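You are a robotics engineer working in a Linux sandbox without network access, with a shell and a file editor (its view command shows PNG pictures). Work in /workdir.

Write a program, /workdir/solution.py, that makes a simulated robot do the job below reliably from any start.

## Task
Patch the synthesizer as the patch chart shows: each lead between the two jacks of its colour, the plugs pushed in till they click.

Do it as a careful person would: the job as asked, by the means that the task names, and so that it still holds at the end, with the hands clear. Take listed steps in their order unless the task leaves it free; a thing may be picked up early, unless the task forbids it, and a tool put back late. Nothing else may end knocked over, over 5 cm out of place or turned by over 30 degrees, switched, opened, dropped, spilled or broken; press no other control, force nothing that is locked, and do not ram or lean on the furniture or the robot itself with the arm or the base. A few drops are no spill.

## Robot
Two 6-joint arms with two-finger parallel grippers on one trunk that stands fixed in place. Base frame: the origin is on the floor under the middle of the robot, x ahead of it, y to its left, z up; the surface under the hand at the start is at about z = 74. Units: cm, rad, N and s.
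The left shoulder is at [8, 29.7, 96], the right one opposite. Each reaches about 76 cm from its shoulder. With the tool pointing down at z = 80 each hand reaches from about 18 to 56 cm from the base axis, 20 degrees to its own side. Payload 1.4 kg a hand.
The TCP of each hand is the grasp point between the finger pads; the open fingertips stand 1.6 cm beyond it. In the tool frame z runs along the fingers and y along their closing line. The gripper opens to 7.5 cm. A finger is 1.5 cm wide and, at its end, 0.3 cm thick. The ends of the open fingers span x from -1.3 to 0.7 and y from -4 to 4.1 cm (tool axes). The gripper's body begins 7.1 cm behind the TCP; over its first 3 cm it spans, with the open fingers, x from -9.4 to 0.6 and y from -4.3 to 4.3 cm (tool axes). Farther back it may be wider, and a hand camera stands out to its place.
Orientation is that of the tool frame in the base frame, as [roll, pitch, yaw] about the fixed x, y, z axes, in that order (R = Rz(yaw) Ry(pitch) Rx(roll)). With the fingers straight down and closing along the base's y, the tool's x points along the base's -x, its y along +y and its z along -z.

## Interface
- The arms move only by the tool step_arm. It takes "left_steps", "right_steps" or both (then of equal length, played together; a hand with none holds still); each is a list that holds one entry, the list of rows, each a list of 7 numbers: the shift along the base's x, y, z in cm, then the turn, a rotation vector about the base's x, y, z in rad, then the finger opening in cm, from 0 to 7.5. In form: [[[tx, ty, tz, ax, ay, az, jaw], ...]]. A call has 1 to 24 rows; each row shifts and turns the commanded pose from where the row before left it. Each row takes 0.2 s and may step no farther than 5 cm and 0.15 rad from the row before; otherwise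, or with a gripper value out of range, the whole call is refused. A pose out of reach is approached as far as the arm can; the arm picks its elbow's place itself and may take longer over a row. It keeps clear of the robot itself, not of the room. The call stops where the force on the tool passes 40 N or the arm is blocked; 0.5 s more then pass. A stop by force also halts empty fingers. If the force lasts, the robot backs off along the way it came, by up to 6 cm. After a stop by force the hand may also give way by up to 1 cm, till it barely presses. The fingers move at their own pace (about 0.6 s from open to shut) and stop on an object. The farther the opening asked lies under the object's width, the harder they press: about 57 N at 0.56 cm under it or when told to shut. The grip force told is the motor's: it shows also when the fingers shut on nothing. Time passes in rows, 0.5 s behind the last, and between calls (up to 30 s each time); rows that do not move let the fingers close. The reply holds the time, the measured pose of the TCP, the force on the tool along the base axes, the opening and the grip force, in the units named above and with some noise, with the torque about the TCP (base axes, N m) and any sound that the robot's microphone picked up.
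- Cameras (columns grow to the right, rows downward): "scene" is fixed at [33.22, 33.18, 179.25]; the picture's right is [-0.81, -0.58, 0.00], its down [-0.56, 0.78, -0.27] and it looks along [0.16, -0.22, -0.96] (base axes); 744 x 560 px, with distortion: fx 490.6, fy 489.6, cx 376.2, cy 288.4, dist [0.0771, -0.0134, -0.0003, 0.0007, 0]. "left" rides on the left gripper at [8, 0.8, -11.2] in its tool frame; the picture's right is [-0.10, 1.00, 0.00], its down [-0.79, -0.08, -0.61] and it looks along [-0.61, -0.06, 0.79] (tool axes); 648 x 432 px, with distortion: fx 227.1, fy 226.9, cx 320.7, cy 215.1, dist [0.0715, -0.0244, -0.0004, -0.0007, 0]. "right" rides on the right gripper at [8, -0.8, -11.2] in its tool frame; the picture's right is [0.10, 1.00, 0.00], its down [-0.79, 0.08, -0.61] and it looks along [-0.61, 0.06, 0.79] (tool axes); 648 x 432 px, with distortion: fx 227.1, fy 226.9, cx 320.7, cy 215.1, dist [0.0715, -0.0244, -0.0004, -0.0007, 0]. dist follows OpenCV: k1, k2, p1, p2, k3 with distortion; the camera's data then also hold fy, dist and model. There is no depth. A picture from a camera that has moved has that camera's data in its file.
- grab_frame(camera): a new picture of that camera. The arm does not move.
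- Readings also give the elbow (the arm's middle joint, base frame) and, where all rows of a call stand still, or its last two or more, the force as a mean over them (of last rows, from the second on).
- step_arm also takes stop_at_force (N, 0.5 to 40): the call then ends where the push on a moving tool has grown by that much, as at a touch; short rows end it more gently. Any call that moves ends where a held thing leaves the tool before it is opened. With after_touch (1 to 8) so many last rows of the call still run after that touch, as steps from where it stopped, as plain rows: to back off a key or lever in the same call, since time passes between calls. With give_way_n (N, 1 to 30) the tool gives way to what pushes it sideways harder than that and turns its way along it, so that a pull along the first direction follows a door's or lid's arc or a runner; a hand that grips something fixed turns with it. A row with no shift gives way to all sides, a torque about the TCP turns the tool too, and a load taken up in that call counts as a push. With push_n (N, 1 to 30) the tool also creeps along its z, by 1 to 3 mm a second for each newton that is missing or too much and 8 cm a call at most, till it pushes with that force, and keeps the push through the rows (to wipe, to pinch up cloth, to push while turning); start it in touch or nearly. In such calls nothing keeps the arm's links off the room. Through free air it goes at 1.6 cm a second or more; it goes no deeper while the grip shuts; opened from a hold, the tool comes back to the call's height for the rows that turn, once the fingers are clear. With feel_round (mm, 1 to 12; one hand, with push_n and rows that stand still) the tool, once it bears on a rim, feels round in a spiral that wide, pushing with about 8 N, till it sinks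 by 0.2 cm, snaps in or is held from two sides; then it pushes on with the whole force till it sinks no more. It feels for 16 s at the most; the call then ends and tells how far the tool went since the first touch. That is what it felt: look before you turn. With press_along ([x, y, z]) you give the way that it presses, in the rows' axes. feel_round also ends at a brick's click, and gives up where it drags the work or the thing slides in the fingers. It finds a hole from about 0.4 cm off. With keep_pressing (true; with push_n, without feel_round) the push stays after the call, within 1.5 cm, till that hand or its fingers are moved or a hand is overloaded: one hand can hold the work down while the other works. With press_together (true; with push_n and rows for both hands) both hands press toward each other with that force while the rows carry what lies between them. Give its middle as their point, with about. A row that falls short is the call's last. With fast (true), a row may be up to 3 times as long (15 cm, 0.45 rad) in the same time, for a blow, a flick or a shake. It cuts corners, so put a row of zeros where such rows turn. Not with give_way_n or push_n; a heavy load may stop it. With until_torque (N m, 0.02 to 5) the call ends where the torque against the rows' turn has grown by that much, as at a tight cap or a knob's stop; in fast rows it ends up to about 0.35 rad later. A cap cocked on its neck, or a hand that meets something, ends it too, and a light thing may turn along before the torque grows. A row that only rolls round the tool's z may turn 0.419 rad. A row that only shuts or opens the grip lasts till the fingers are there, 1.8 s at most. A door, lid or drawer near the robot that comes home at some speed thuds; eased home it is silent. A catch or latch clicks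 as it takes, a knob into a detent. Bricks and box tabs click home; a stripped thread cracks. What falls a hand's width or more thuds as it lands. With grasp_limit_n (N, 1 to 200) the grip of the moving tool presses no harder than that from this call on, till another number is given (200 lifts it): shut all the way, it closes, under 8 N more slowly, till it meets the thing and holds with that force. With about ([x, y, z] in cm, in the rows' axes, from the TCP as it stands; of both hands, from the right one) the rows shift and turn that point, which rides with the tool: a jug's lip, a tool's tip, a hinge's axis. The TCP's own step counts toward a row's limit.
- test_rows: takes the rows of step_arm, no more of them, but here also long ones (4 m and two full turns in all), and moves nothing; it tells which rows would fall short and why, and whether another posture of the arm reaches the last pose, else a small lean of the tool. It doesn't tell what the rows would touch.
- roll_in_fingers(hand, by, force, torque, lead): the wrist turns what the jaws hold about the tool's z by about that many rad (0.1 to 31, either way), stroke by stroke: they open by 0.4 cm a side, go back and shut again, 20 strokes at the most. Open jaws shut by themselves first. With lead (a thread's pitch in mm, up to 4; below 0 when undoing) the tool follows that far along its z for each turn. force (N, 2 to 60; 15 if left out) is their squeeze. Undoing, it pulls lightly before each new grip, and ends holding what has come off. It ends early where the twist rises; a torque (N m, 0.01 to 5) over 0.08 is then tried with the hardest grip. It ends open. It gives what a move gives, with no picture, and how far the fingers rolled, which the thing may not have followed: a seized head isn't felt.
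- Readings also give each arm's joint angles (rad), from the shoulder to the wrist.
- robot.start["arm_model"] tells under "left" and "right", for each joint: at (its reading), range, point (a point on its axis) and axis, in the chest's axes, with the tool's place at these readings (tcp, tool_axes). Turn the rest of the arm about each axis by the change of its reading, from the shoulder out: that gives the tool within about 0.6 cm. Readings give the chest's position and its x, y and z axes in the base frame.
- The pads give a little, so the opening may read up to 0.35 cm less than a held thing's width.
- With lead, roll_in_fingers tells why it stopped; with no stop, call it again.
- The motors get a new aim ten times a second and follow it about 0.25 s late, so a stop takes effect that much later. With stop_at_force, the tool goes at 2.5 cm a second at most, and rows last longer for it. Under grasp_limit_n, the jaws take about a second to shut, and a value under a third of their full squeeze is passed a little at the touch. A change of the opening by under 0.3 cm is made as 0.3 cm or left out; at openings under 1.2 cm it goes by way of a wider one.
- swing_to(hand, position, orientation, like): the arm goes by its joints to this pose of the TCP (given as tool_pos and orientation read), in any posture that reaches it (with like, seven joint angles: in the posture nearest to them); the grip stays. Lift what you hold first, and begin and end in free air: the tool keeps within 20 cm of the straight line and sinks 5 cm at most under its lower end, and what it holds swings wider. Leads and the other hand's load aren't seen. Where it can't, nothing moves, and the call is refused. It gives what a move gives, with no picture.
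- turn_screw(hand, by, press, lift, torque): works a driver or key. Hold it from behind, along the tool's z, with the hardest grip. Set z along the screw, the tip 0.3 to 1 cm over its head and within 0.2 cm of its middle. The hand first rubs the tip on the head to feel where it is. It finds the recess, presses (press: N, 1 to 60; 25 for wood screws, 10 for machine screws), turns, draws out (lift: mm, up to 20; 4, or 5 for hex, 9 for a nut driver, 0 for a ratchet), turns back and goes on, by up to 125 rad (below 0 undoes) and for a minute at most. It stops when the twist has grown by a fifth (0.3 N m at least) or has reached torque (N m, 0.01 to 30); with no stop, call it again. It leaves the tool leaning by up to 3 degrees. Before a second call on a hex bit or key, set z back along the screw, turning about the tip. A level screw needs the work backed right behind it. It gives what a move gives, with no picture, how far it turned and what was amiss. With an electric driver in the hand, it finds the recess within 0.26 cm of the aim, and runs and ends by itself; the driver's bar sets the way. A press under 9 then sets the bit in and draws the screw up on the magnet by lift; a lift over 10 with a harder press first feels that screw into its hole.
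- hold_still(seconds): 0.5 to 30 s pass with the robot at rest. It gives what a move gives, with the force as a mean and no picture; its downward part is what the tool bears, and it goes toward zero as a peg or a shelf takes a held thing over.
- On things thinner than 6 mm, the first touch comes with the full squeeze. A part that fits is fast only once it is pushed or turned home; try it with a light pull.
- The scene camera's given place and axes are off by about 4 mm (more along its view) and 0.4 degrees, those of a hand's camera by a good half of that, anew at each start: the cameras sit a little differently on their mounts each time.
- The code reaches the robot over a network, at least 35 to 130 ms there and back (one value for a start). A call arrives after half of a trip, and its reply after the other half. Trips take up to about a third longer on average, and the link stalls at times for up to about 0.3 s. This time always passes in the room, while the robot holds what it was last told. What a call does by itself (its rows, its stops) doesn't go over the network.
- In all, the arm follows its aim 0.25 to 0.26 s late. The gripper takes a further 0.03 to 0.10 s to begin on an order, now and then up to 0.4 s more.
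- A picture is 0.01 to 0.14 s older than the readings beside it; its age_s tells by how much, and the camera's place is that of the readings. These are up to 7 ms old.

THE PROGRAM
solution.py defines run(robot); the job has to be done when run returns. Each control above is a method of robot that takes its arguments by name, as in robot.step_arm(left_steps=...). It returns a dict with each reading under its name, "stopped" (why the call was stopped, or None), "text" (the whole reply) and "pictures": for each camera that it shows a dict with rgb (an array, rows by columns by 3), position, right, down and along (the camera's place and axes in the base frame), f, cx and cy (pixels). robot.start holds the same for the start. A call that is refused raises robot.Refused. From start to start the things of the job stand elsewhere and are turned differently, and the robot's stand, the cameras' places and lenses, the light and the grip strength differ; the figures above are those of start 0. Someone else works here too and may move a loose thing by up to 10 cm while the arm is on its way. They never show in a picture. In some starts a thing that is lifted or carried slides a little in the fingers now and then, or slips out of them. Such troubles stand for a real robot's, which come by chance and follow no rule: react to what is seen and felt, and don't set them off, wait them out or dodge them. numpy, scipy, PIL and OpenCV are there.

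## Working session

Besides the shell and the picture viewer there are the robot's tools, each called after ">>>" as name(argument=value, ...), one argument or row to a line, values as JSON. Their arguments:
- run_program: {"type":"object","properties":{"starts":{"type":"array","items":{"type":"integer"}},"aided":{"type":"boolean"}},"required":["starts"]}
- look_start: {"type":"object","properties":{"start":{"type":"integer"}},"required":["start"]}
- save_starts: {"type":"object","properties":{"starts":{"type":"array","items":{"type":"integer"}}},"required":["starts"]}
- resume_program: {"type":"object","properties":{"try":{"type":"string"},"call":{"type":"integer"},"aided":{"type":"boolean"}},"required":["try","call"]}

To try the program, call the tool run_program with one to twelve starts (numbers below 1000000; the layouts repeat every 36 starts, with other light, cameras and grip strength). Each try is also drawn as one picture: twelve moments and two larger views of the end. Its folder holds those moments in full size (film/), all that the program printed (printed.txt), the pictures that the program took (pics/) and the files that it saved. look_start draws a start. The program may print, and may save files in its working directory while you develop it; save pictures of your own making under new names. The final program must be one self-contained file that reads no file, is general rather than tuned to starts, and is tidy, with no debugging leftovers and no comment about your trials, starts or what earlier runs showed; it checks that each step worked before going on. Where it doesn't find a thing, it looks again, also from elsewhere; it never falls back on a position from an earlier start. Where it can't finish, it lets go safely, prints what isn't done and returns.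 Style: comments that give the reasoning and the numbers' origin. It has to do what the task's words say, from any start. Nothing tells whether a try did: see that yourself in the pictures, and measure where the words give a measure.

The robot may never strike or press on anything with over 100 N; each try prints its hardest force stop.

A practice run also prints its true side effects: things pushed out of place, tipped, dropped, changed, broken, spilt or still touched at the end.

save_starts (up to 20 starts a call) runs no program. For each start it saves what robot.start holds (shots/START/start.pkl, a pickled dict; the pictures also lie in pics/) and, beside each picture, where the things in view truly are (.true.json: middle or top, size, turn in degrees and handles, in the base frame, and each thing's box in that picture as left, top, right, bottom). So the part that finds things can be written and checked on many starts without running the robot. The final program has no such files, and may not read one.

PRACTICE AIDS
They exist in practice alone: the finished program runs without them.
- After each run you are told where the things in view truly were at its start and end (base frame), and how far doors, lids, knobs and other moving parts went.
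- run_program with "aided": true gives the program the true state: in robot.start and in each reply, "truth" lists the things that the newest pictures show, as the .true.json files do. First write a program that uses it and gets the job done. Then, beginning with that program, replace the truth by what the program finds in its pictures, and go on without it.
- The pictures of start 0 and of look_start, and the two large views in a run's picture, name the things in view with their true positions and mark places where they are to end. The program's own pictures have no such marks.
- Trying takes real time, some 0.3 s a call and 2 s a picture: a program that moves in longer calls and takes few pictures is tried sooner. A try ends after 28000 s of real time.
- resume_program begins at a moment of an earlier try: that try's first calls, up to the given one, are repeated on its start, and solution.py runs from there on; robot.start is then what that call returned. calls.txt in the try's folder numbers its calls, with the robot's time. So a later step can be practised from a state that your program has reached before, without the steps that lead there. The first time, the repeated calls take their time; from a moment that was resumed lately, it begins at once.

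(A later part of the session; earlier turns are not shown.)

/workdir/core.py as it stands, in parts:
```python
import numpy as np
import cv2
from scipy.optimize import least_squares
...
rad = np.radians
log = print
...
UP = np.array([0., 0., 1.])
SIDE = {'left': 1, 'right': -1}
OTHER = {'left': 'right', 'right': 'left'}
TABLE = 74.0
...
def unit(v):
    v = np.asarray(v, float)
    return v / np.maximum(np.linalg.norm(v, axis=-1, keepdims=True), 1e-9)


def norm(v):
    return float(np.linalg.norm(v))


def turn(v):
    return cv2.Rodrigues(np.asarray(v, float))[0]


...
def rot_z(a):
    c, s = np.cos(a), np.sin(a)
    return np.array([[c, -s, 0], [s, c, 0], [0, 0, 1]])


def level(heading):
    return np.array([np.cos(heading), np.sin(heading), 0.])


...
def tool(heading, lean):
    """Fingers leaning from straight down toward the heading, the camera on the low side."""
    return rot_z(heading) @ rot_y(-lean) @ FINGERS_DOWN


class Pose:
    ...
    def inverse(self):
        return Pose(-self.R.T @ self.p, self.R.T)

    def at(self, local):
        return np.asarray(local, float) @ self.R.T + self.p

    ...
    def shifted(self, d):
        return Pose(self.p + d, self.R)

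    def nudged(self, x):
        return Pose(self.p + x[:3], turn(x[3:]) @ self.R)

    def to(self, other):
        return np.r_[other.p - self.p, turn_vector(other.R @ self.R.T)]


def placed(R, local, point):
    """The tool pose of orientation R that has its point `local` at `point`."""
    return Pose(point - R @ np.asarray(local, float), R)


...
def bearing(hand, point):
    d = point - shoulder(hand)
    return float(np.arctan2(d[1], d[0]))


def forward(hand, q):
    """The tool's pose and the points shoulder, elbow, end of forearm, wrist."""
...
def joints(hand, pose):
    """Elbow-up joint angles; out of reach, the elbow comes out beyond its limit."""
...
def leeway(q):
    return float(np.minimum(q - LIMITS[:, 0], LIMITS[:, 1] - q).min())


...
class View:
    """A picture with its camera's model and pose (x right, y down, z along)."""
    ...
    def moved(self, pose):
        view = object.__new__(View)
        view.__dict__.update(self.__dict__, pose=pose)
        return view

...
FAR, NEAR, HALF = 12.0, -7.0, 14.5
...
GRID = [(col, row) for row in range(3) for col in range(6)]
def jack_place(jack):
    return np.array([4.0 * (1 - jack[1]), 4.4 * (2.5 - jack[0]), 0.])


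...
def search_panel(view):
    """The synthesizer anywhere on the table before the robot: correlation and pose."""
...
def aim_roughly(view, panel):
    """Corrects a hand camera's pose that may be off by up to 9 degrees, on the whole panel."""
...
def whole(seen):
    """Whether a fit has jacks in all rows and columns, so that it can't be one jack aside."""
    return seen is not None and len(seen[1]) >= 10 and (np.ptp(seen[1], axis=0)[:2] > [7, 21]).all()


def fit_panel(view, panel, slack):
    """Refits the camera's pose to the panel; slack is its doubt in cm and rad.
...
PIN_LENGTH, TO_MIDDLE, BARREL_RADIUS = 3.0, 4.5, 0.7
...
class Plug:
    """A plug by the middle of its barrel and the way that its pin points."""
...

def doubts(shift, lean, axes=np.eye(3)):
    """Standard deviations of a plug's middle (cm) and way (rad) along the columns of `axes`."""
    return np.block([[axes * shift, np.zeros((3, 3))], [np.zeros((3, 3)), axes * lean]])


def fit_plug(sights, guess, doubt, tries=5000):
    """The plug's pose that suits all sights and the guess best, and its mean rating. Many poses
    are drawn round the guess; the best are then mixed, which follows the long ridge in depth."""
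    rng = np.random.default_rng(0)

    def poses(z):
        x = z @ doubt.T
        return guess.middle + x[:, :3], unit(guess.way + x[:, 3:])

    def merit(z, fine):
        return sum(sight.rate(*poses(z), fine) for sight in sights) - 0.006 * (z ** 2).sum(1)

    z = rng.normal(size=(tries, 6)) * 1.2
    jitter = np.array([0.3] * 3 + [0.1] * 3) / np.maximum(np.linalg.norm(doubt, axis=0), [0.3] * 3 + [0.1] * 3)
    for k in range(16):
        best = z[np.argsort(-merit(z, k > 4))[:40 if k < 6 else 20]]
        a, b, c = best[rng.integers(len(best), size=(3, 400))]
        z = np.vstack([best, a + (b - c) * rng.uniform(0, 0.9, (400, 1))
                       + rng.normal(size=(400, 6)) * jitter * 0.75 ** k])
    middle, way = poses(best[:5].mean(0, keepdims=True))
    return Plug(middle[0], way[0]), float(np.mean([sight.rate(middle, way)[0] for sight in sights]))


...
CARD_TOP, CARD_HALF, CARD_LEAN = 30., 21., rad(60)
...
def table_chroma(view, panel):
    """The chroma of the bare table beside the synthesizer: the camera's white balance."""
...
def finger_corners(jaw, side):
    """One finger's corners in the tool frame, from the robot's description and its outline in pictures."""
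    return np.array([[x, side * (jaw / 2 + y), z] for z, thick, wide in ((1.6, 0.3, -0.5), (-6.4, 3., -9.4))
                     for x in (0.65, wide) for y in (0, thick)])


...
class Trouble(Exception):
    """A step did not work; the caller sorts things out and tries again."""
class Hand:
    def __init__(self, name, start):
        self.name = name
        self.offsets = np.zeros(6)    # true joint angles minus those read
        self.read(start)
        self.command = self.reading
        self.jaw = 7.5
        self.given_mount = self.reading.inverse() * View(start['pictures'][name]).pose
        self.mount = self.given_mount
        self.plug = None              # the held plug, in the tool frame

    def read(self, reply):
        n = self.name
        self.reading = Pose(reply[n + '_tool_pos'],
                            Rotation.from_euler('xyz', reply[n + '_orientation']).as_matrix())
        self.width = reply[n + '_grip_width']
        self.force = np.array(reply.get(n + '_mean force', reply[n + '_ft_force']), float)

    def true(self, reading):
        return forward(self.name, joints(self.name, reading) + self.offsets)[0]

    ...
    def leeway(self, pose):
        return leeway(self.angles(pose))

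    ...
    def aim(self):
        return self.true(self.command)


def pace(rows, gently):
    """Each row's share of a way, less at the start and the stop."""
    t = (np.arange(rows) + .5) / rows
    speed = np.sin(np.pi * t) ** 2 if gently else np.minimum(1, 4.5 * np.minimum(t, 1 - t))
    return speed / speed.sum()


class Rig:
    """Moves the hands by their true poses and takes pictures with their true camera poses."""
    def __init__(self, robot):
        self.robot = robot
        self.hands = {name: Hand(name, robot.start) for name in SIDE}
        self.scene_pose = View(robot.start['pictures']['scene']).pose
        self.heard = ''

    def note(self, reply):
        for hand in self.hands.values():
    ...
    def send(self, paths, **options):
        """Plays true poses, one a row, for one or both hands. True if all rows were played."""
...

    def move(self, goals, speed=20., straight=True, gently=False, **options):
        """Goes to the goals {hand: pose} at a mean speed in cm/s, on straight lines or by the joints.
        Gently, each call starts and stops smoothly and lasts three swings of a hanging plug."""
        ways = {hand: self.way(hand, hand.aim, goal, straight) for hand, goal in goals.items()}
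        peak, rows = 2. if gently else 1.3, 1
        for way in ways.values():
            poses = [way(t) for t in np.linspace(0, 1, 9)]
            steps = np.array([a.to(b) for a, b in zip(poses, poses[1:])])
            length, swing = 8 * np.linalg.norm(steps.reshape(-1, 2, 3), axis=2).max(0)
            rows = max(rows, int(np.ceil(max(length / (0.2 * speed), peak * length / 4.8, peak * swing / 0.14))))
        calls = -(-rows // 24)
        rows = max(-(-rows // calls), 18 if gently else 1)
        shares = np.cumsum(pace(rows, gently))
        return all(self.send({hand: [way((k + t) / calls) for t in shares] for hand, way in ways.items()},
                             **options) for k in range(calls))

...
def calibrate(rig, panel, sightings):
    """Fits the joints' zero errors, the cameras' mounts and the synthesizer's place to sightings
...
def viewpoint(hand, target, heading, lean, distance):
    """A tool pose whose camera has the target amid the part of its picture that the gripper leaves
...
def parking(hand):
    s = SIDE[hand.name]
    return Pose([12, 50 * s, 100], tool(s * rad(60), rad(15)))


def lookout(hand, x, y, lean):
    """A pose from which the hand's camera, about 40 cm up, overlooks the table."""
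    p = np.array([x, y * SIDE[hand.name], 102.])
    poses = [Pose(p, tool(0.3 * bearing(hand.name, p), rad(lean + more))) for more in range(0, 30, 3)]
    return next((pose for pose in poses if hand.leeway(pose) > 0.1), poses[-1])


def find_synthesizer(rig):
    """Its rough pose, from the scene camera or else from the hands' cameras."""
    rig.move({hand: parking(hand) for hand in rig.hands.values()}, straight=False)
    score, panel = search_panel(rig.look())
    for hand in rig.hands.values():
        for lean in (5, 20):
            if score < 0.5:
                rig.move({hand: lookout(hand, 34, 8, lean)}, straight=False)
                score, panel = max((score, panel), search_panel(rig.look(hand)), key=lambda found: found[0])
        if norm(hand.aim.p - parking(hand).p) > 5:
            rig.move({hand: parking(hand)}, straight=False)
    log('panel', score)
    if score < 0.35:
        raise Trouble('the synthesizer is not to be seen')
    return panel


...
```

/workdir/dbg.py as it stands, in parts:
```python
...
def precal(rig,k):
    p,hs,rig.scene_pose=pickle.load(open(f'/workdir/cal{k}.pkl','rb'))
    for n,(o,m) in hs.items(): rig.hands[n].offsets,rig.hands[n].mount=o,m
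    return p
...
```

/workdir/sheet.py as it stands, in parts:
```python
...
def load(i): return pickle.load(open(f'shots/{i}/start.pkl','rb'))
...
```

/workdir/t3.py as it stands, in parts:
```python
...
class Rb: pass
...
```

```bash
cd /workdir && cat runs/019_start1/pics/016_left.json | head -c 700; echo; python3 - <<'E'
s=open('src/f_calib.py').read()
i=s.index('def find_synthesizer')
s=s[:i]+'''def park(rig, *hands):
    away = {hand: parking(hand) for hand in hands or rig.hands.values() if norm(hand.aim.p - parking(hand).p) > 2}
    if away:
        rig.move(away, speed=30, straight=False)


def find_synthesizer(rig):
    """Its rough pose, from the scene camera or else from the hands' cameras."""
    park(rig)
    score, panel = search_panel(rig.look())
    for hand in rig.hands.values():
        for lean in (5, 20):
            if score < 0.55:
                rig.move({hand: lookout(hand, 34, 8, lean)}, straight=False)
                score, panel = max((score, panel), search_panel(rig.look(hand)), key=lambda found: found[0])
        park(rig)
    if score < 0.35:
        raise Trouble('the synthesizer is not to be seen')
    return panel


def survey(rig):
    """Finds the synthesizer and calibrates the arms and the cameras on its jacks."""
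    panel = find_synthesizer(rig)
    scene = rig.look()
    seen = fit_panel(scene, panel, (1., 0.005))
    sightings = [(scene,) + seen[1:]] if whole(seen) else []
    rig.grey['scene'] = table_chroma(scene, panel)
    for hand in rig.hands.values():
        taken = 0
        for heading, lean, distance in ((0, 5, 33), (0, 25, 22), (0.8, 15, 27), (0.5, 50, 30),
                                        (-0.5, 50, 30), (-0.8, 15, 27)):
            pose = viewpoint(hand, panel.at([1.5, 0, 0]), heading * SIDE[hand.name], lean, distance)
            if pose is None:
                continue
            rig.move({hand: pose}, speed=30, straight=False)
            view = rig.look(hand)
            seen = fit_panel(view if taken else aim_roughly(view, panel), panel, (2., 0.1))
            if whole(seen) or taken and seen and len(seen[1]) >= 8:
                if not taken:
                    rig.grey[hand.name] = table_chroma(seen[0], panel)
                sightings.append((view,) + seen[1:])
                taken += 1
                panel, misfits = calibrate(rig, panel, sightings)
        park(rig)
        if taken < 3:
            raise Trouble(f'the {hand.name} camera does not make out the jacks')
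    log('misfits', np.round(misfits, 1), [len(s[1]) for s in sightings])
    if max(misfits) > 3:
        raise Trouble('the sightings of the synthesizer disagree')
    return panel
'''
open('src/f_calib.py','w').write(s)

s=open('src/e_rig.py').read()
s=s.replace("""        self.plug = None              # the held plug, in the tool frame
""","""        self.plug = None              # the held plug, in the tool frame
        self.hold = None              # how it is held: 'across', 'pin' or 'barrel'
""")
s=s.replace("""        self.heard = ''

    def note""","""        self.grey = dict.fromkeys(robot.start['pictures'], (0., 0.1))    # each camera's white balance
        self.heard = ''

    def note""")
i=s.index('    def move(')
s=s[:i]+'''    def move(self, goals, speed=20., straight=True, gently=False, bows=None, **options):
        """Goes to the goals {hand: pose} at a mean speed in cm/s, on straight lines or by the joints,
        bowed aside by bows {hand: shift}. Gently, each call starts and stops smoothly and lasts
        three swings of a hanging plug."""
        ways = {hand: self.way(hand, hand.aim, goal, straight, (bows or {}).get(hand, np.zeros(3)))
                for hand, goal in goals.items()}
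        peak, rows = 2. if gently else 1.3, 1
        for way in ways.values():
            poses = [way(t) for t in np.linspace(0, 1, 9)]
            steps = np.array([a.to(b) for a, b in zip(poses, poses[1:])])
            length, swing = 8 * np.linalg.norm(steps.reshape(-1, 2, 3), axis=2).max(0)
            rows = max(rows, int(np.ceil(max(length / (0.2 * speed), peak * length / 4.8, peak * swing / 0.14))))
        calls = -(-rows // 24)
        rows = max(-(-rows // calls), 18 if gently else 1)
        shares = np.cumsum(pace(rows, gently))
        return all(self.send({hand: [way((k + t) / calls) for t in shares] for hand, way in ways.items()},
                             **options) for k in range(calls))

    @staticmethod
    def way(hand, start, goal, straight, bow):
        """The pose at each share of the way: on a line where the arm can follow it, else by the joints."""
        if hand.leeway(goal) < 0.01:
            raise Trouble(f'the {hand.name} hand cannot reach {np.round(goal.p)}')
        step = start.to(goal)
        a, b = joints(hand.name, start), joints(hand.name, goal)

        def line(t):
            return start.nudged(step * t).shifted(4 * t * (1 - t) * bow)

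        if straight and all(hand.leeway(line(t)) > 0.01 for t in np.linspace(0.1, 0.9, 9)):
            return line
        return lambda t: forward(hand.name, a + (b - a) * t)[0].shifted(4 * t * (1 - t) * bow)

    def settle(self, hand, goal, within=0.12, tries=2):
        """Friction leaves the hand short of its aim: aims beyond by what is missing."""
        for _ in range(tries):
            error = hand.pose.to(goal)
            if norm(error[:3]) < within:
                break
            self.send({hand: [hand.aim.nudged(0.8 * error)]})

    def grip(self, hand, jaw, **options):
        hand.jaw = jaw
        self.send({hand: [hand.aim] * 2}, **options)

    def wait(self, seconds):
        self.note(self.robot.hold_still(seconds=float(np.clip(seconds, 0.5, 30))))

    def look(self, hand=None):
        name = hand.name if hand else 'scene'
        view = View(self.robot.grab_frame(camera=name)['pictures'][name])
        view.grey = self.grey[name]
        if hand is None:
            return view.moved(self.scene_pose)
        view.hand, view.jaw = hand, hand.width
        view.reading = view.pose * hand.given_mount.inverse()
        view.tool = hand.true(view.reading)
        return view.moved(view.tool * hand.mount)
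'''
open('src/e_rig.py','w').write(s)

s=open('src/c_plug.py').read()
i=s.index('def doubts'); j=s.index('def fit_plug')
s=s[:i]+'''def doubts(shift, lean, shift_axes=np.eye(3), lean_axes=np.eye(3)):
    """Standard deviations of a plug's middle (cm) and of its way (rad) along the columns of the axes."""
    return np.block([[shift_axes * shift, np.zeros((3, 3))], [np.zeros((3, 3)), lean_axes * lean]])


def ray_axes(view, point):
    """Axes of which the third runs from the camera to the point."""
    return Plug(point, point - view.pose.p).frame(view.pose.R[:, 0]).R


'''+s[j:]
open('src/c_plug.py','w').write(s)
s=open('src/a_geom.py').read()
s=s.replace("import numpy as np\n","import time\n\nimport numpy as np\n",1)
open('src/a_geom.py','w').write(s)
E
cat > src/g_plan.py <<'E'


# ---------------------------------------------------------------- grips and places
# A lying plug can only be gripped across, and so it can't be pushed in between its neighbours.
# The hands therefore regrip in the air: while one lets a plug hang by the cable, the other catches
# it by the pin and holds it out, and the first takes it by the barrel, from behind.

Y = np.array([0., 1., 0.])
STATION_X, STATION_Y, STATION_Z = 45., 10., 117.    # a hanging plug's middle, in both arms' reach
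CABLE, CABLE_BEND = 27.5, 1.2                       # as measured on hanging leads
SWING_DECAY = 8.                                    # s for a swing to shrink to 1/e


def by_tip(tip, way):
    return Plug(np.asarray(tip) - TO_MIDDLE * unit(way), way)


def pin_grip(slant=rad(27)):
    """The pin's end between the pads; slanted, the barrel stands clear of the widening fingers."""
    return by_tip([0, 0, 0.1], [np.cos(slant), 0, -np.sin(slant)])


def barrel_grip(lean):
    """The barrel's rear in the fingertips. At a lean of 25 degrees the hand is equally narrow
    before and behind the upright plug, and the fingertips end 0.7 cm above the panel."""
    way = np.array([np.sin(lean), 0, np.cos(lean)])
    return by_tip([-0.55, 0, 0] + 5.4 * way, way)


def hanging(plug):
    """Where the other plug's middle hangs when this one is held."""
    rise = np.arcsin(np.clip(-plug.way[2], -1, 1))
    end = plug.middle - 2.7 * plug.way
    drop = CABLE - CABLE_BEND * (rise + np.pi / 2 + np.cos(rise)) + 2.7
    return end - 2. * plug.way * [1, 1, 0] - drop * UP


def offering(hand):
    """The pose in which the hand lets the free plug hang at the station."""
    spot = np.array([STATION_X, STATION_Y * SIDE[hand.name], STATION_Z])
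    R = tool(bearing(hand.name, spot), rad(112))
    return Pose(spot - hanging(hand.plug.under(Pose(np.zeros(3), R))), R)


def facing(hand, point, distance, heading=None):
    """The hand's camera looks at the point from a little below, so that the wall is behind it."""
    heading = bearing(hand.name, point) if heading is None else heading
    R = tool(heading, rad(84))
    return placed(R, hand.mount.p + distance * unit([-0.25, 0, 1]), point)


def handover(taker, holder, place, grip):
    """Poses of both hands for passing the holder's plug to the taker at a place. The hands are
    level and some 120 degrees apart, where their fingers clear each other by about 1 cm."""
    taking = Pose(place, tool(-SIDE[taker.name] * rad(60), rad(80)))
    frame = grip.under(taking).frame(taking.R[:, 1])
    poses = [frame * Pose(np.zeros(3), rot_z(a)) * holder.plug.frame(Y).inverse() for a in rad(np.arange(0, 360, 3))]
    return taking, min((pose for pose in poses if pose.R[:, 2] @ taking.R[:, 1] * SIDE[holder.name] < 0),
                       key=lambda pose: abs(pose.R[2, 2]))


def upright(hand, plug, tip, heading=None):
    """The pose that stands the held plug upright with its tip there; at the end of the arm's
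    reach the plug may lean a little."""
    heading = bearing(hand.name, tip) if heading is None else heading
    lean = np.arctan2(plug.way[0], plug.way[2])
    poses = [placed(tool(heading, lean + rad(more)), plug.tip, tip) for more in range(0, 16)]
    return next((pose for pose in poses if hand.leeway(pose) > 0.1), poses[-1])


def needed_lean(hand, points):
    """The least lean from 25 degrees on at which the hand reaches 5 cm above all these jacks."""
    for lean in rad(np.arange(25, 60)):
        if all(hand.leeway(placed(tool(bearing(hand.name, p), lean), barrel_grip(lean).tip, p + 5 * UP)) > 0.15
               for p in points):
            break
    return lean


def hand_points(jaw):
    """Points on the gripper's outside, in the tool frame: fingers, plate, motor and camera."""
    corners = [finger_corners(jaw, side) for side in (1, -1)]
    fingers = [c[:4] + (c[4:] - c[:4]) * t for c in corners for t in (0, 0.15, 0.3, 0.5, 0.75, 1)]
    plate = [[x, y, -8.6] for x in (0.6, -4.4, -9.4) for y in (-4.3, 0, 4.3)]
    motor = [[-4.4 + 3.3 * np.cos(a), 3.3 * np.sin(a), z] for a in np.arange(6) for z in (-13, -19)]
    camera = [[x, y, z] for x in (4, 7.2, 10.2) for y in (-2, 2) for z in (-10.6, -13.6)]
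    return np.vstack(fingers + [plate, motor, camera])


def box_distance(points, low, high):
    return np.linalg.norm(np.maximum(np.maximum(low - points, points - high), 0), axis=-1).min()


def room_for(points, panel, chart, seated):
    """How far the points are from the synthesizer with its knobs and plugs, and from the chart."""
    local = panel.local(points)
    return min([box_distance(local, [NEAR, -HALF, -6], [FAR, HALF, 0]),
                box_distance(local, [8.5, -13, 0], [FAR, 13, 2.5]),
                box_distance(chart.local(points), [0, -CARD_HALF, -12], [CARD_TOP, CARD_HALF, 0.5])]
               + [box_distance(local - jack_place(jack), [-1, -1, 0], [1, 1, 6]) for jack in seated])


def pick_choices():
    """(cost, skew, lean, its direction from the bearing), cheapest first. A skew between the fingers
    and the plug turns the plug as they shut; a lean gives reach, at about 4 mm a degree."""
    leans = [(0, 0)] + [(lean, aside) for lean in range(5, 46, 5) for aside in (0, -30, 30, -60, 60)]
    return sorted((((skew / 22) ** 2 + (lean / 20) ** 2, rad(skew), rad(lean), rad(aside))
                   for skew in range(-40, 41, 10) for lean, aside in leans), key=lambda choice: choice[0])


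PICK_CHOICES = pick_choices()
PICK_JAW, PICK_BACK = 2.8, 8.


def plan_pick(hand, plug, room):
    """The best grip across a lying plug's barrel: cost and pose; room(points) tells their clearance."""
    points = hand_points(PICK_JAW)
    along = np.arctan2(plug.way[1], plug.way[0])
    for cost, skew, lean, aside in PICK_CHOICES:
        for flip in (np.pi, 0):
            R = turn(np.cross(level(bearing(hand.name, plug.middle) + aside), UP) * lean) @ tool(along + flip + skew, 0)
            pose = placed(R, [0, 0, 1.05], plug.middle)
            # The lowest fingertip comes down to the surface that the plug lies on, no farther.
            under = plug.middle[2] - BARREL_RADIUS - pose.at(hand_points(1.4))[:, 2].min()
            pose = pose.shifted(R[:, 2] * min(under, 0.1) / R[2, 2] * (under > 0))
            if min(hand.leeway(pose), hand.leeway(pose.shifted(-PICK_BACK * R[:, 2]))) < 0.1:
                continue
            body = pose.at(points)
            if body[points[:, 2] < -2, 2].min() > TABLE + 1.5 and room(body) > 1.2:
                return cost, pose
    return np.inf, None
E
./build.sh; cat > t14.py <<'E'
from dbg import *
from core import *
from t3 import Rb
T,R=pickle.load(open('data/found.pkl','rb'))
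CH=dict(red=((0,0),(1,2)),yellow=((0,1),(3,0)),green=((0,2),(2,2)),blue=((1,1),(4,1)),pink=((1,0),(2,0)),purple=((2,1),(4,0)),orange=((3,1),(5,2)),white=((5,0),(4,2)))
robot=Rb(); robot.start=pickle.load(open('shots/0/start.pkl','rb')); print(list(CH))
for k in sorted({k for k,c in T}):
    rig=Rig(robot); panel=precal(rig,k); chart=pickle.load(open(f'data/{k}_chartpose.pkl','rb')); out=[]; t=time.time()
    for c in CH:
        o=[(*plan_pick(h,p,lambda P:room_for(P,panel,chart,GRID)),h,p) for h in rig.hands.values() for p in T[k,c]]
        cost,g,h,p=min(o,key=lambda a:a[0])
        b=[np.degrees(needed_lean(x,[panel.at(jack_place(j)) for j in CH[c]])) for x in (h,rig.hands[OTHER[h.name]])]
        out.append('   none      ' if g is None else '%s%2.0f,%2.0f,%2.0f|%2.0f '%(h.name[0],np.degrees(np.arccos(-g.R[2,2])),np.degrees(np.arcsin(abs(g.R[2,1]))),np.degrees(np.arcsin(abs(g.R[:,1]@p.way))),b[0]))
    print('%2d'%k,*out,'%.1f'%(time.time()-t))
E
python3 t14.py
```

```text
{"position": [38.25, 10.77, 91.62], "right": [0.9891, 0.146, -0.0218], "down": [0.0329, -0.0738, 0.9967], "along": [0.144, -0.9865, -0.0779], "f": 227.1, "cx": 320.7, "cy": 215.1, "fy": 226.9, "dist": [0.0715, -0.0244, -0.0004, -0.0007, 0], "model": "radial", "age_s": 0.134}
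['red', 'yellow', 'green', 'blue', 'pink', 'purple', 'orange', 'white']
 0 r 0, 0, 0|36  l 0, 0, 0|25  r10,10,10|26  l 0, 0, 0|25  r 0, 0, 0|29  l 0, 0, 0|26  l 0, 0, 0|25  r 0, 0, 0|25  1.7
 1 r 0, 0, 0|25  l 0, 0, 0|43  r 0, 0, 0|25  l 0, 0, 0|46  r 0, 0, 0|25  l 0, 0, 0|52  l 5, 5, 0|49  r 0, 0, 0|25  1.6
 2 r 0, 0, 0|25  l 0, 0, 0|25  r 0, 0, 0|25  l 0, 0, 0|25  r 0, 0, 0|25  l 0, 0, 0|25  l 0, 0, 0|25  r 0, 0, 0|25  2.0
 3 r 0, 0, 0|32  l 0, 0, 0|25  r 0, 0, 0|25  l 0, 0, 0|25  r 0, 0, 0|26  l 0, 0, 0|31  l 0, 0, 0|27  r 0, 0, 0|25  2.0
 4 r 0, 0, 0|25  l 0, 0, 0|26  r15,15, 0|25  l 0, 0, 0|27  r 0, 0, 0|25  l 0, 0, 0|33  l20,18, 8|31  r 0, 0, 0|25  2.2
 5 r 0, 0, 0|48  l 0, 0, 0|25  r20,20,18|35  l 0, 0, 0|25  r 0, 0, 0|41  l 0, 0, 0|29     none       r 0, 0, 0|25  2.4
 6 r 0, 0, 0|28  l 0, 0, 0|25  r 0, 0, 0|25  l 0, 0, 0|25  r 0, 0, 0|25  l 0, 0, 0|27  l 5, 5, 0|25  r 0, 0, 0|25  2.1
 7 r 0, 0, 0|25  l 0, 0, 0|25  r 0, 0, 0|25  l 0, 0, 0|25  r 0, 0, 0|25  l 0, 0, 0|25  l10, 9, 0|25  r 0, 0, 0|25  2.0
 8 r 0, 0, 0|25  l 0, 0, 0|30  r 5, 5, 0|25  l 0, 0, 0|33  r 0, 0, 0|25  l 0, 0, 0|38  l 5, 5, 0|37  r 0, 0, 0|25  2.0
 9 r 0, 0, 0|33  l 0, 0, 0|25  r 0, 0, 0|25  l 0, 0, 0|25  r 0, 0, 0|25  l 0, 0, 0|25  l 5, 4, 0|25  l 0, 0, 0|25  1.7
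10 r 0, 0, 0|25  l 0, 0, 0|32  r 0, 0, 0|25  l 0, 0, 0|34  r 0, 0, 0|25  l 0, 0, 0|40  l10, 1, 0|37  r 0, 0, 0|25  1.4
11 r 0, 0, 0|38  l 0, 0, 0|25  r 0, 0, 0|27  l 0, 0, 0|25  l 0, 0, 0|25  l 0, 0, 0|25  l 0, 0, 0|25  r 0, 0, 0|25  1.8
17 r 0, 0, 0|25  l 0, 0, 0|25  r 0, 0, 0|25  l 0, 0, 0|25  r 0, 0, 0|25  l 0, 0, 0|27  l 0, 0, 0|25  r 0, 0, 0|25  2.0
21 r 0, 0, 0|25  l 0, 0, 0|27  r 0, 0, 0|25  l 0, 0, 0|30  r 0, 0, 0|25  l 0, 0, 0|35  l10, 7, 0|35  r 0, 0, 0|25  1.5
30 r 0, 0, 0|25  l 0, 0, 0|32  r 0, 0, 0|25  l 0, 0, 0|33  r 0, 0, 0|25  l 0, 0, 0|39  l 0, 0,10|35  r 0, 0, 0|25  1.5
34 r 0, 0, 0|25  l 5, 4, 0|53  r 5, 5, 0|25  l 0, 0, 0|55  r 0, 0, 0|25  l 5, 5, 0|59  l25,23, 2|58  r 0, 0, 0|25  2.0
```

```bash
cd /workdir && ls && cat build.sh && wc -l src/*.py && cat src/a_geom.py src/b_panel.py
```

```text
__pycache__
build.sh
cal0.pkl
cal1.pkl
cal10.pkl
cal11.pkl
cal17.pkl
cal2.pkl
cal21.pkl
cal3.pkl
cal30.pkl
cal34.pkl
cal4.pkl
cal5.pkl
cal6.pkl
cal7.pkl
cal8.pkl
cal9.pkl
core.py
crop.py
data
dbg.py
old
pics
runs
sheet.py
shots
show.py
solution.py
src
start0
synths.pkl
t10.py
t11.py
t12.py
t13.py
t14.py
t3.py
t6.py
t7.py
t8.py
t9.py
v
x1.py
#!/bin/bash
cd /workdir; cat src/[a-z]_*.py > core.py; python3 -m py_compile core.py
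  192 src/a_geom.py
  155 src/b_panel.py
  158 src/c_plug.py
   80 src/d_chart.py
   75 src/d_table.py
  151 src/e_rig.py
  118 src/f_calib.py
  131 src/g_plan.py
 1060 total
import time

import numpy as np
import cv2
from scipy.optimize import least_squares
from scipy.spatial.transform import Rotation

cv2.setNumThreads(1)
rad = np.radians
log = print

# ---------------------------------------------------------------- geometry

UP = np.array([0., 0., 1.])
SIDE = {'left': 1, 'right': -1}
OTHER = {'left': 'right', 'right': 'left'}
TABLE = 74.0
FINGERS_DOWN = np.diag([-1., 1., -1.])


def unit(v):
    v = np.asarray(v, float)
    return v / np.maximum(np.linalg.norm(v, axis=-1, keepdims=True), 1e-9)


def norm(v):
    return float(np.linalg.norm(v))


def turn(v):
    return cv2.Rodrigues(np.asarray(v, float))[0]


def turn_vector(R):
    return Rotation.from_matrix(R).as_rotvec()


def rot_x(a):
    c, s = np.cos(a), np.sin(a)
    return np.array([[1, 0, 0], [0, c, -s], [0, s, c]])


def rot_y(a):
    c, s = np.cos(a), np.sin(a)
    return np.array([[c, 0, s], [0, 1, 0], [-s, 0, c]])


def rot_z(a):
    c, s = np.cos(a), np.sin(a)
    return np.array([[c, -s, 0], [s, c, 0], [0, 0, 1]])


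def level(heading):
    return np.array([np.cos(heading), np.sin(heading), 0.])


def angle(a, b):
    return float(np.arccos(np.clip(unit(a) @ unit(b), -1, 1)))


def tool(heading, lean):
    """Fingers leaning from straight down toward the heading, the camera on the low side."""
    return rot_z(heading) @ rot_y(-lean) @ FINGERS_DOWN


class Pose:
    def __init__(self, p, R):
        self.p, self.R = np.asarray(p, float), R

    def __mul__(self, other):
        return Pose(self.at(other.p), self.R @ other.R)

    def inverse(self):
        return Pose(-self.R.T @ self.p, self.R.T)

    def at(self, local):
        return np.asarray(local, float) @ self.R.T + self.p

    def local(self, point):
        return (np.asarray(point, float) - self.p) @ self.R

    def shifted(self, d):
        return Pose(self.p + d, self.R)

    def nudged(self, x):
        return Pose(self.p + x[:3], turn(x[3:]) @ self.R)

    def to(self, other):
        return np.r_[other.p - self.p, turn_vector(other.R @ self.R.T)]


def placed(R, local, point):
    """The tool pose of orientation R that has its point `local` at `point`."""
    return Pose(point - R @ np.asarray(local, float), R)


# ---------------------------------------------------------------- the arms
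# Link lengths and joint ranges are those of robot.start["arm_model"].

LIMITS = np.array([[-2.58, 3.02], [-1.53, 2.05], [0.45, 3.05],
                   [-1.535, 1.535], [0.04, 3.10], [-2.059, 2.059]])
WRIST_TO_TCP = np.array([4.4, 0., 16.63])


def shoulder(hand):
    return np.array([6., 30. * SIDE[hand], 96.])


def bearing(hand, point):
    d = point - shoulder(hand)
    return float(np.arctan2(d[1], d[0]))


def forward(hand, q):
    """The tool's pose and the points shoulder, elbow, end of forearm, wrist."""
    s = SIDE[hand]
    R = rot_z(-s * q[0])
    top = shoulder(hand) + R @ [2, 0, 0]
    R = R @ rot_y(q[1])
    elbow = top + R @ [0, 0, 26.4]
    R = R @ rot_y(q[2] - np.pi / 2)
    fore = elbow + R @ [24.5, 0, 6]
    R = R @ rot_y(q[3] - np.pi / 2)
    wrist = fore + R @ [0, 0, -7.4]
    R = R @ rot_x(s * (q[4] - np.pi / 2)) @ FINGERS_DOWN @ rot_z(-s * q[5])
    return Pose(wrist + R @ WRIST_TO_TCP, R), np.array([top, elbow, fore, wrist])


def joints(hand, pose):
    """Elbow-up joint angles; out of reach, the elbow comes out beyond its limit."""
    s = SIDE[hand]
    w = pose.p - pose.R @ WRIST_TO_TCP - shoulder(hand)
    swing = np.arctan2(w[1], w[0])
    R = rot_z(-swing) @ pose.R
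    side = np.arcsin(np.clip(R[1, 2], -1, 1))
    pitch = np.arctan2(-R[0, 2], -R[2, 2])
    M = (rot_y(pitch) @ rot_x(side) @ FINGERS_DOWN).T @ R
    u, v = np.hypot(w[0], w[1]) - 2 + 7.4 * np.sin(pitch), w[2] + 7.4 * np.cos(pitch)
    upper, fore = 26.4, np.hypot(24.5, 6)
    bend = np.arccos(np.clip((u * u + v * v - upper ** 2 - fore ** 2) / (2 * upper * fore), -1, 1))
    q2 = np.arctan2(u, v) - np.arctan2(fore * np.sin(bend), upper + fore * np.cos(bend))
    q3 = bend + np.arctan2(6, 24.5)
    return np.array([-s * swing, q2, q3, pitch - q2 - q3 + np.pi, np.pi / 2 + s * side,
                     -s * np.arctan2(M[1, 0], M[0, 0])])


def leeway(q):
    return float(np.minimum(q - LIMITS[:, 0], LIMITS[:, 1] - q).min())


# ---------------------------------------------------------------- pictures

class View:
    """A picture with its camera's model and pose (x right, y down, z along)."""

    def __init__(self, picture, pose=None):
        self.picture = picture
        self.rgb = picture['rgb']
        self.hand = None
        axes = np.array([picture['right'], picture['down'], picture['along']], float).T
        self.pose = pose or Pose(picture['position'], Rotation.from_matrix(axes).as_matrix())
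        self.f = np.array([picture['f'], picture.get('fy', picture['f'])])
        self.c = np.array([picture['cx'], picture['cy']])
        self.dist = np.array(picture.get('dist', np.zeros(5)), float)

    def moved(self, pose):
        view = object.__new__(View)
        view.__dict__.update(self.__dict__, pose=pose)
        return view

    def pixel(self, points):
        d = self.pose.local(points)
        z = np.maximum(d[..., 2], 1e-3)
        x, y = d[..., 0] / z, d[..., 1] / z
        k1, k2, p1, p2, k3 = self.dist
        r = np.minimum(x * x + y * y, 3.)    # the lens model holds only inside the picture
        g = 1 + r * (k1 + r * (k2 + r * k3))
        return np.stack([x * g + 2 * p1 * x * y + p2 * (r + 2 * x * x),
                         y * g + p1 * (r + 2 * y * y) + 2 * p2 * x * y], -1) * self.f + self.c

    def inside(self, uv, border=2):
        h, w = self.rgb.shape[:2]
        return ((uv[..., 0] >= border) & (uv[..., 0] < w - border)
                & (uv[..., 1] >= border) & (uv[..., 1] < h - border))

    def plan(self, frame, corner, size, scale, image=None):
        """The plane z = 0 of a frame as a map: x up, y to the left, from its top left corner."""
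        rows, cols = np.mgrid[:int(round(size[0] * scale)), :int(round(size[1] * scale))]
        local = np.stack([corner[0] - (rows + .5) / scale, corner[1] - (cols + .5) / scale,
                          np.zeros(rows.shape)], -1)
        uv = np.clip(self.pixel(frame.at(local)), -9, 9999).astype(np.float32)
        return cv2.remap(self.rgb if image is None else image, uv[..., 0], uv[..., 1], cv2.INTER_LINEAR)


# ---------------------------------------------------------------- the panel
# Panel frame: origin amid the jacks, x toward the knobs, y to the left. Sizes as measured on
# rectified pictures of the synthesizer: jacks 4.4 by 4.0 cm apart, rings 1.9 cm across.

PANEL_Z = TABLE + 5.1
FAR, NEAR, HALF = 12.0, -7.0, 14.5
MODULES = ['SEQ', 'OSC', 'LFO', 'ENV', 'FILTER', 'AMP']
LABELS = [['PITCH', 'WIDTH', 'SINE', 'GATE', 'CUT', 'IN'],
          ['GATE', 'OUT', 'RAMP', 'OUT', 'IN', 'PAN'],
          ['TICK', 'PITCH', 'SYNC', 'FLIP', 'OUT', 'LEVEL']]
GRID = [(col, row) for row in range(3) for col in range(6)]


def jack_place(jack):
    return np.array([4.0 * (1 - jack[1]), 4.4 * (2.5 - jack[0]), 0.])


def jack_name(jack):
    return f'{MODULES[jack[0]]} {LABELS[jack[1]][jack[0]]}'


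def panel_pose(x, y, yaw, z=PANEL_Z):
    return Pose([x, y, z], rot_z(yaw))


def panel_drawing(scale):
    """The red channel of the panel, its words drawn as bars of their length."""
    k = 40
    image = np.full((int((FAR - NEAR) * k), int(2 * HALF * k)), 55, np.uint8)

    def px(x, y):
        return int(round((HALF - y) * k - .5)), int(round((FAR - x) * k - .5))

    for s in (1, -1):
        cv2.rectangle(image, px(FAR, HALF * s), px(NEAR, 13.4 * s), 120, -1)
    for col, row in GRID:
        x, y, _ = jack_place((col, row))
        word = 0.26 * len(LABELS[row][col])
        cv2.circle(image, px(x, y), int(0.95 * k), 135, -1)
        cv2.circle(image, px(x, y), int(0.35 * k), 25, -1)
        cv2.rectangle(image, px(x - 1.2, y + word), px(x - 1.85, y - word), 150, -1)
        if row == 0:
            word = 0.27 * len(MODULES[col]) + 0.15
            cv2.rectangle(image, px(7.1, y + 2.1), px(5.55, y - 2.1), 215, -1)
            cv2.rectangle(image, px(6.7, y + word), px(5.95, y - word), 165, -1)
            cv2.circle(image, px(10.1, y), int(0.95 * k), 25, -1)
    return cv2.resize(image, None, fx=scale / k, fy=scale / k, interpolation=cv2.INTER_AREA)


def detail(grey, fine, coarse):
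    """Band-passed log brightness, which is the same in any light."""
    g = np.log(grey.astype(np.float32) + 25)
    return cv2.GaussianBlur(g, (0, 0), fine) - cv2.GaussianBlur(g, (0, 0), coarse)


def best_match(image, template):
    """Correlation, row and column of the template's best place; 0 if that lies on the rim."""
    grain = 0.01 * (np.indices(image.shape).sum(0) % 2)    # so that a blank area matches nothing
    m = cv2.matchTemplate(np.float32(image + grain), template, cv2.TM_CCOEFF_NORMED)
    _, score, _, (col, row) = cv2.minMaxLoc(m)
    if not (0 < col < m.shape[1] - 1 and 0 < row < m.shape[0] - 1):
        return 0., row, col

    def between(a, b, c):
        return 0.5 * (a - c) / min(a - 2 * b + c, -1e-9)

    return score, row + between(*m[row - 1:row + 2, col]), col + between(*m[row, col - 1:col + 2])


def search_panel(view):
    """The synthesizer anywhere on the table before the robot: correlation and pose."""
    scale, template = 4, detail(panel_drawing(4), 0.8, 4)
    best = (0., None)
    for yaw in rad(np.arange(-40, 41, 2.)):
        frame = panel_pose(46, 0, yaw)
        image = view.plan(frame, (38, 52), (72, 104), scale)[..., 0]
        score, row, col = best_match(detail(image, 0.6, 4), template)
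        if score > best[0]:
            best = score, Pose(frame.at([38 - row / scale - FAR, 52 - col / scale - HALF, 0]), frame.R)
    return best


def aim_roughly(view, panel):
    """Corrects a hand camera's pose that may be off by up to 9 degrees, on the whole panel."""
    scale = 3
    template = detail(panel_drawing(scale), 0.7, 3)[4 * scale:]    # without the knobs, which stand up
    soft = cv2.GaussianBlur(view.rgb[..., 0], (0, 0), 1)
    best = (-1., view)
    for a in range(-9, 10, 3):
        for b in range(-9, 10, 3):
            for c in range(-9, 10, 3):
                trial = view.moved(view.pose.nudged(np.r_[0, 0, 0, rad([a, b, c])]))
                image = trial.plan(panel, (FAR - 4 + 7, HALF + 7), (15 + 14, 2 * HALF + 14), scale, soft)
                score, row, col = best_match(detail(image, 0.5, 3), template)
                if score > best[0]:
                    shift = panel.R @ [row / scale - 7, col / scale - 7, 0]
                    best = score, trial.moved(trial.pose.shifted(shift))
    return best[1]


PANEL_DETAIL = detail(panel_drawing(10), 1.0, 12)


def ring_drawing():
    r = np.hypot(*np.mgrid[-12:13, -12:13]) / 10
    grey = 52 + 78 * np.clip((0.95 - r) * 10 + .5, 0, 1) - 110 * np.clip((0.35 - r) * 10 + .5, 0, 1)
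    return cv2.GaussianBlur(grey.astype(np.float32), (0, 0), 1.0)


def find_marks(view, panel, reach, rings_only):
    """Panel points and their pixels: jacks with their labels and the gaps in the name strip,
    or, free of any error in the drawn words, the rings alone."""
    image = detail(view.plan(panel, (FAR + 2, HALF + 2), (FAR - NEAR + 4, 2 * HALF + 4), 10)[..., 0], 0.7, 12)
    spots = [(jack_place(j), (12, 12, 12) if rings_only else (13, 20, 17)) for j in GRID]
    if not rings_only:
        spots += [(np.array([6.3, 4.4 * k, 0]), (13, 13, 20)) for k in range(-2, 3)]
    n, ring = int(reach * 10), ring_drawing()
    points, pixels = [], []
    for place, (up, down, side) in spots:
        r, c = int((FAR - place[0]) * 10), int((HALF - place[1]) * 10)
        template = ring if rings_only else PANEL_DETAIL[r - up:r + down + 1, c - side:c + side + 1]
        score, row, col = best_match(image[r + 20 - up - n:r + 21 + down + n,
                                           c + 20 - side - n:c + 21 + side + n], template)
        start = np.array([FAR - (r + .5) / 10, HALF - (c + .5) / 10, 0]) if rings_only else place
        pixel = view.pixel(panel.at(start - [(row - n) / 10, (col - n) / 10, 0]))
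        if score > 0.55 and view.inside(pixel, 6):
            points.append(place)
            pixels.append(pixel)
    return np.array(points), np.array(pixels)


def whole(seen):
    """Whether a fit has jacks in all rows and columns, so that it can't be one jack aside."""
    return seen is not None and len(seen[1]) >= 10 and (np.ptp(seen[1], axis=0)[:2] > [7, 21]).all()


def fit_panel(view, panel, slack):
    """Refits the camera's pose to the panel; slack is its doubt in cm and rad.
    Gives the refitted view and the rings that agree with it, or None."""
    weight = 0.3 / np.repeat(slack, 3)
    x = np.zeros(6)
    for reach, rings_only in ((1.4, False), (0.8, False), (0.4, True)):
        points, pixels = find_marks(view.moved(view.pose.nudged(x)), panel, reach, rings_only)
        if len(points) < 4:
            return None

        def misfit(x):
            return np.r_[(view.moved(view.pose.nudged(x)).pixel(panel.at(points)) - pixels).ravel(), x * weight]

        for loss in ('soft_l1', 'cauchy'):
            x = least_squares(misfit, x, loss=loss, f_scale=0.7, x_scale=np.repeat(slack, 3), max_nfev=30).x
    good = np.linalg.norm(misfit(x)[:-6].reshape(-1, 2), axis=1) < 1
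    return (view.moved(view.pose.nudged(x)), points[good], pixels[good]) if good.sum() >= 4 else None
```

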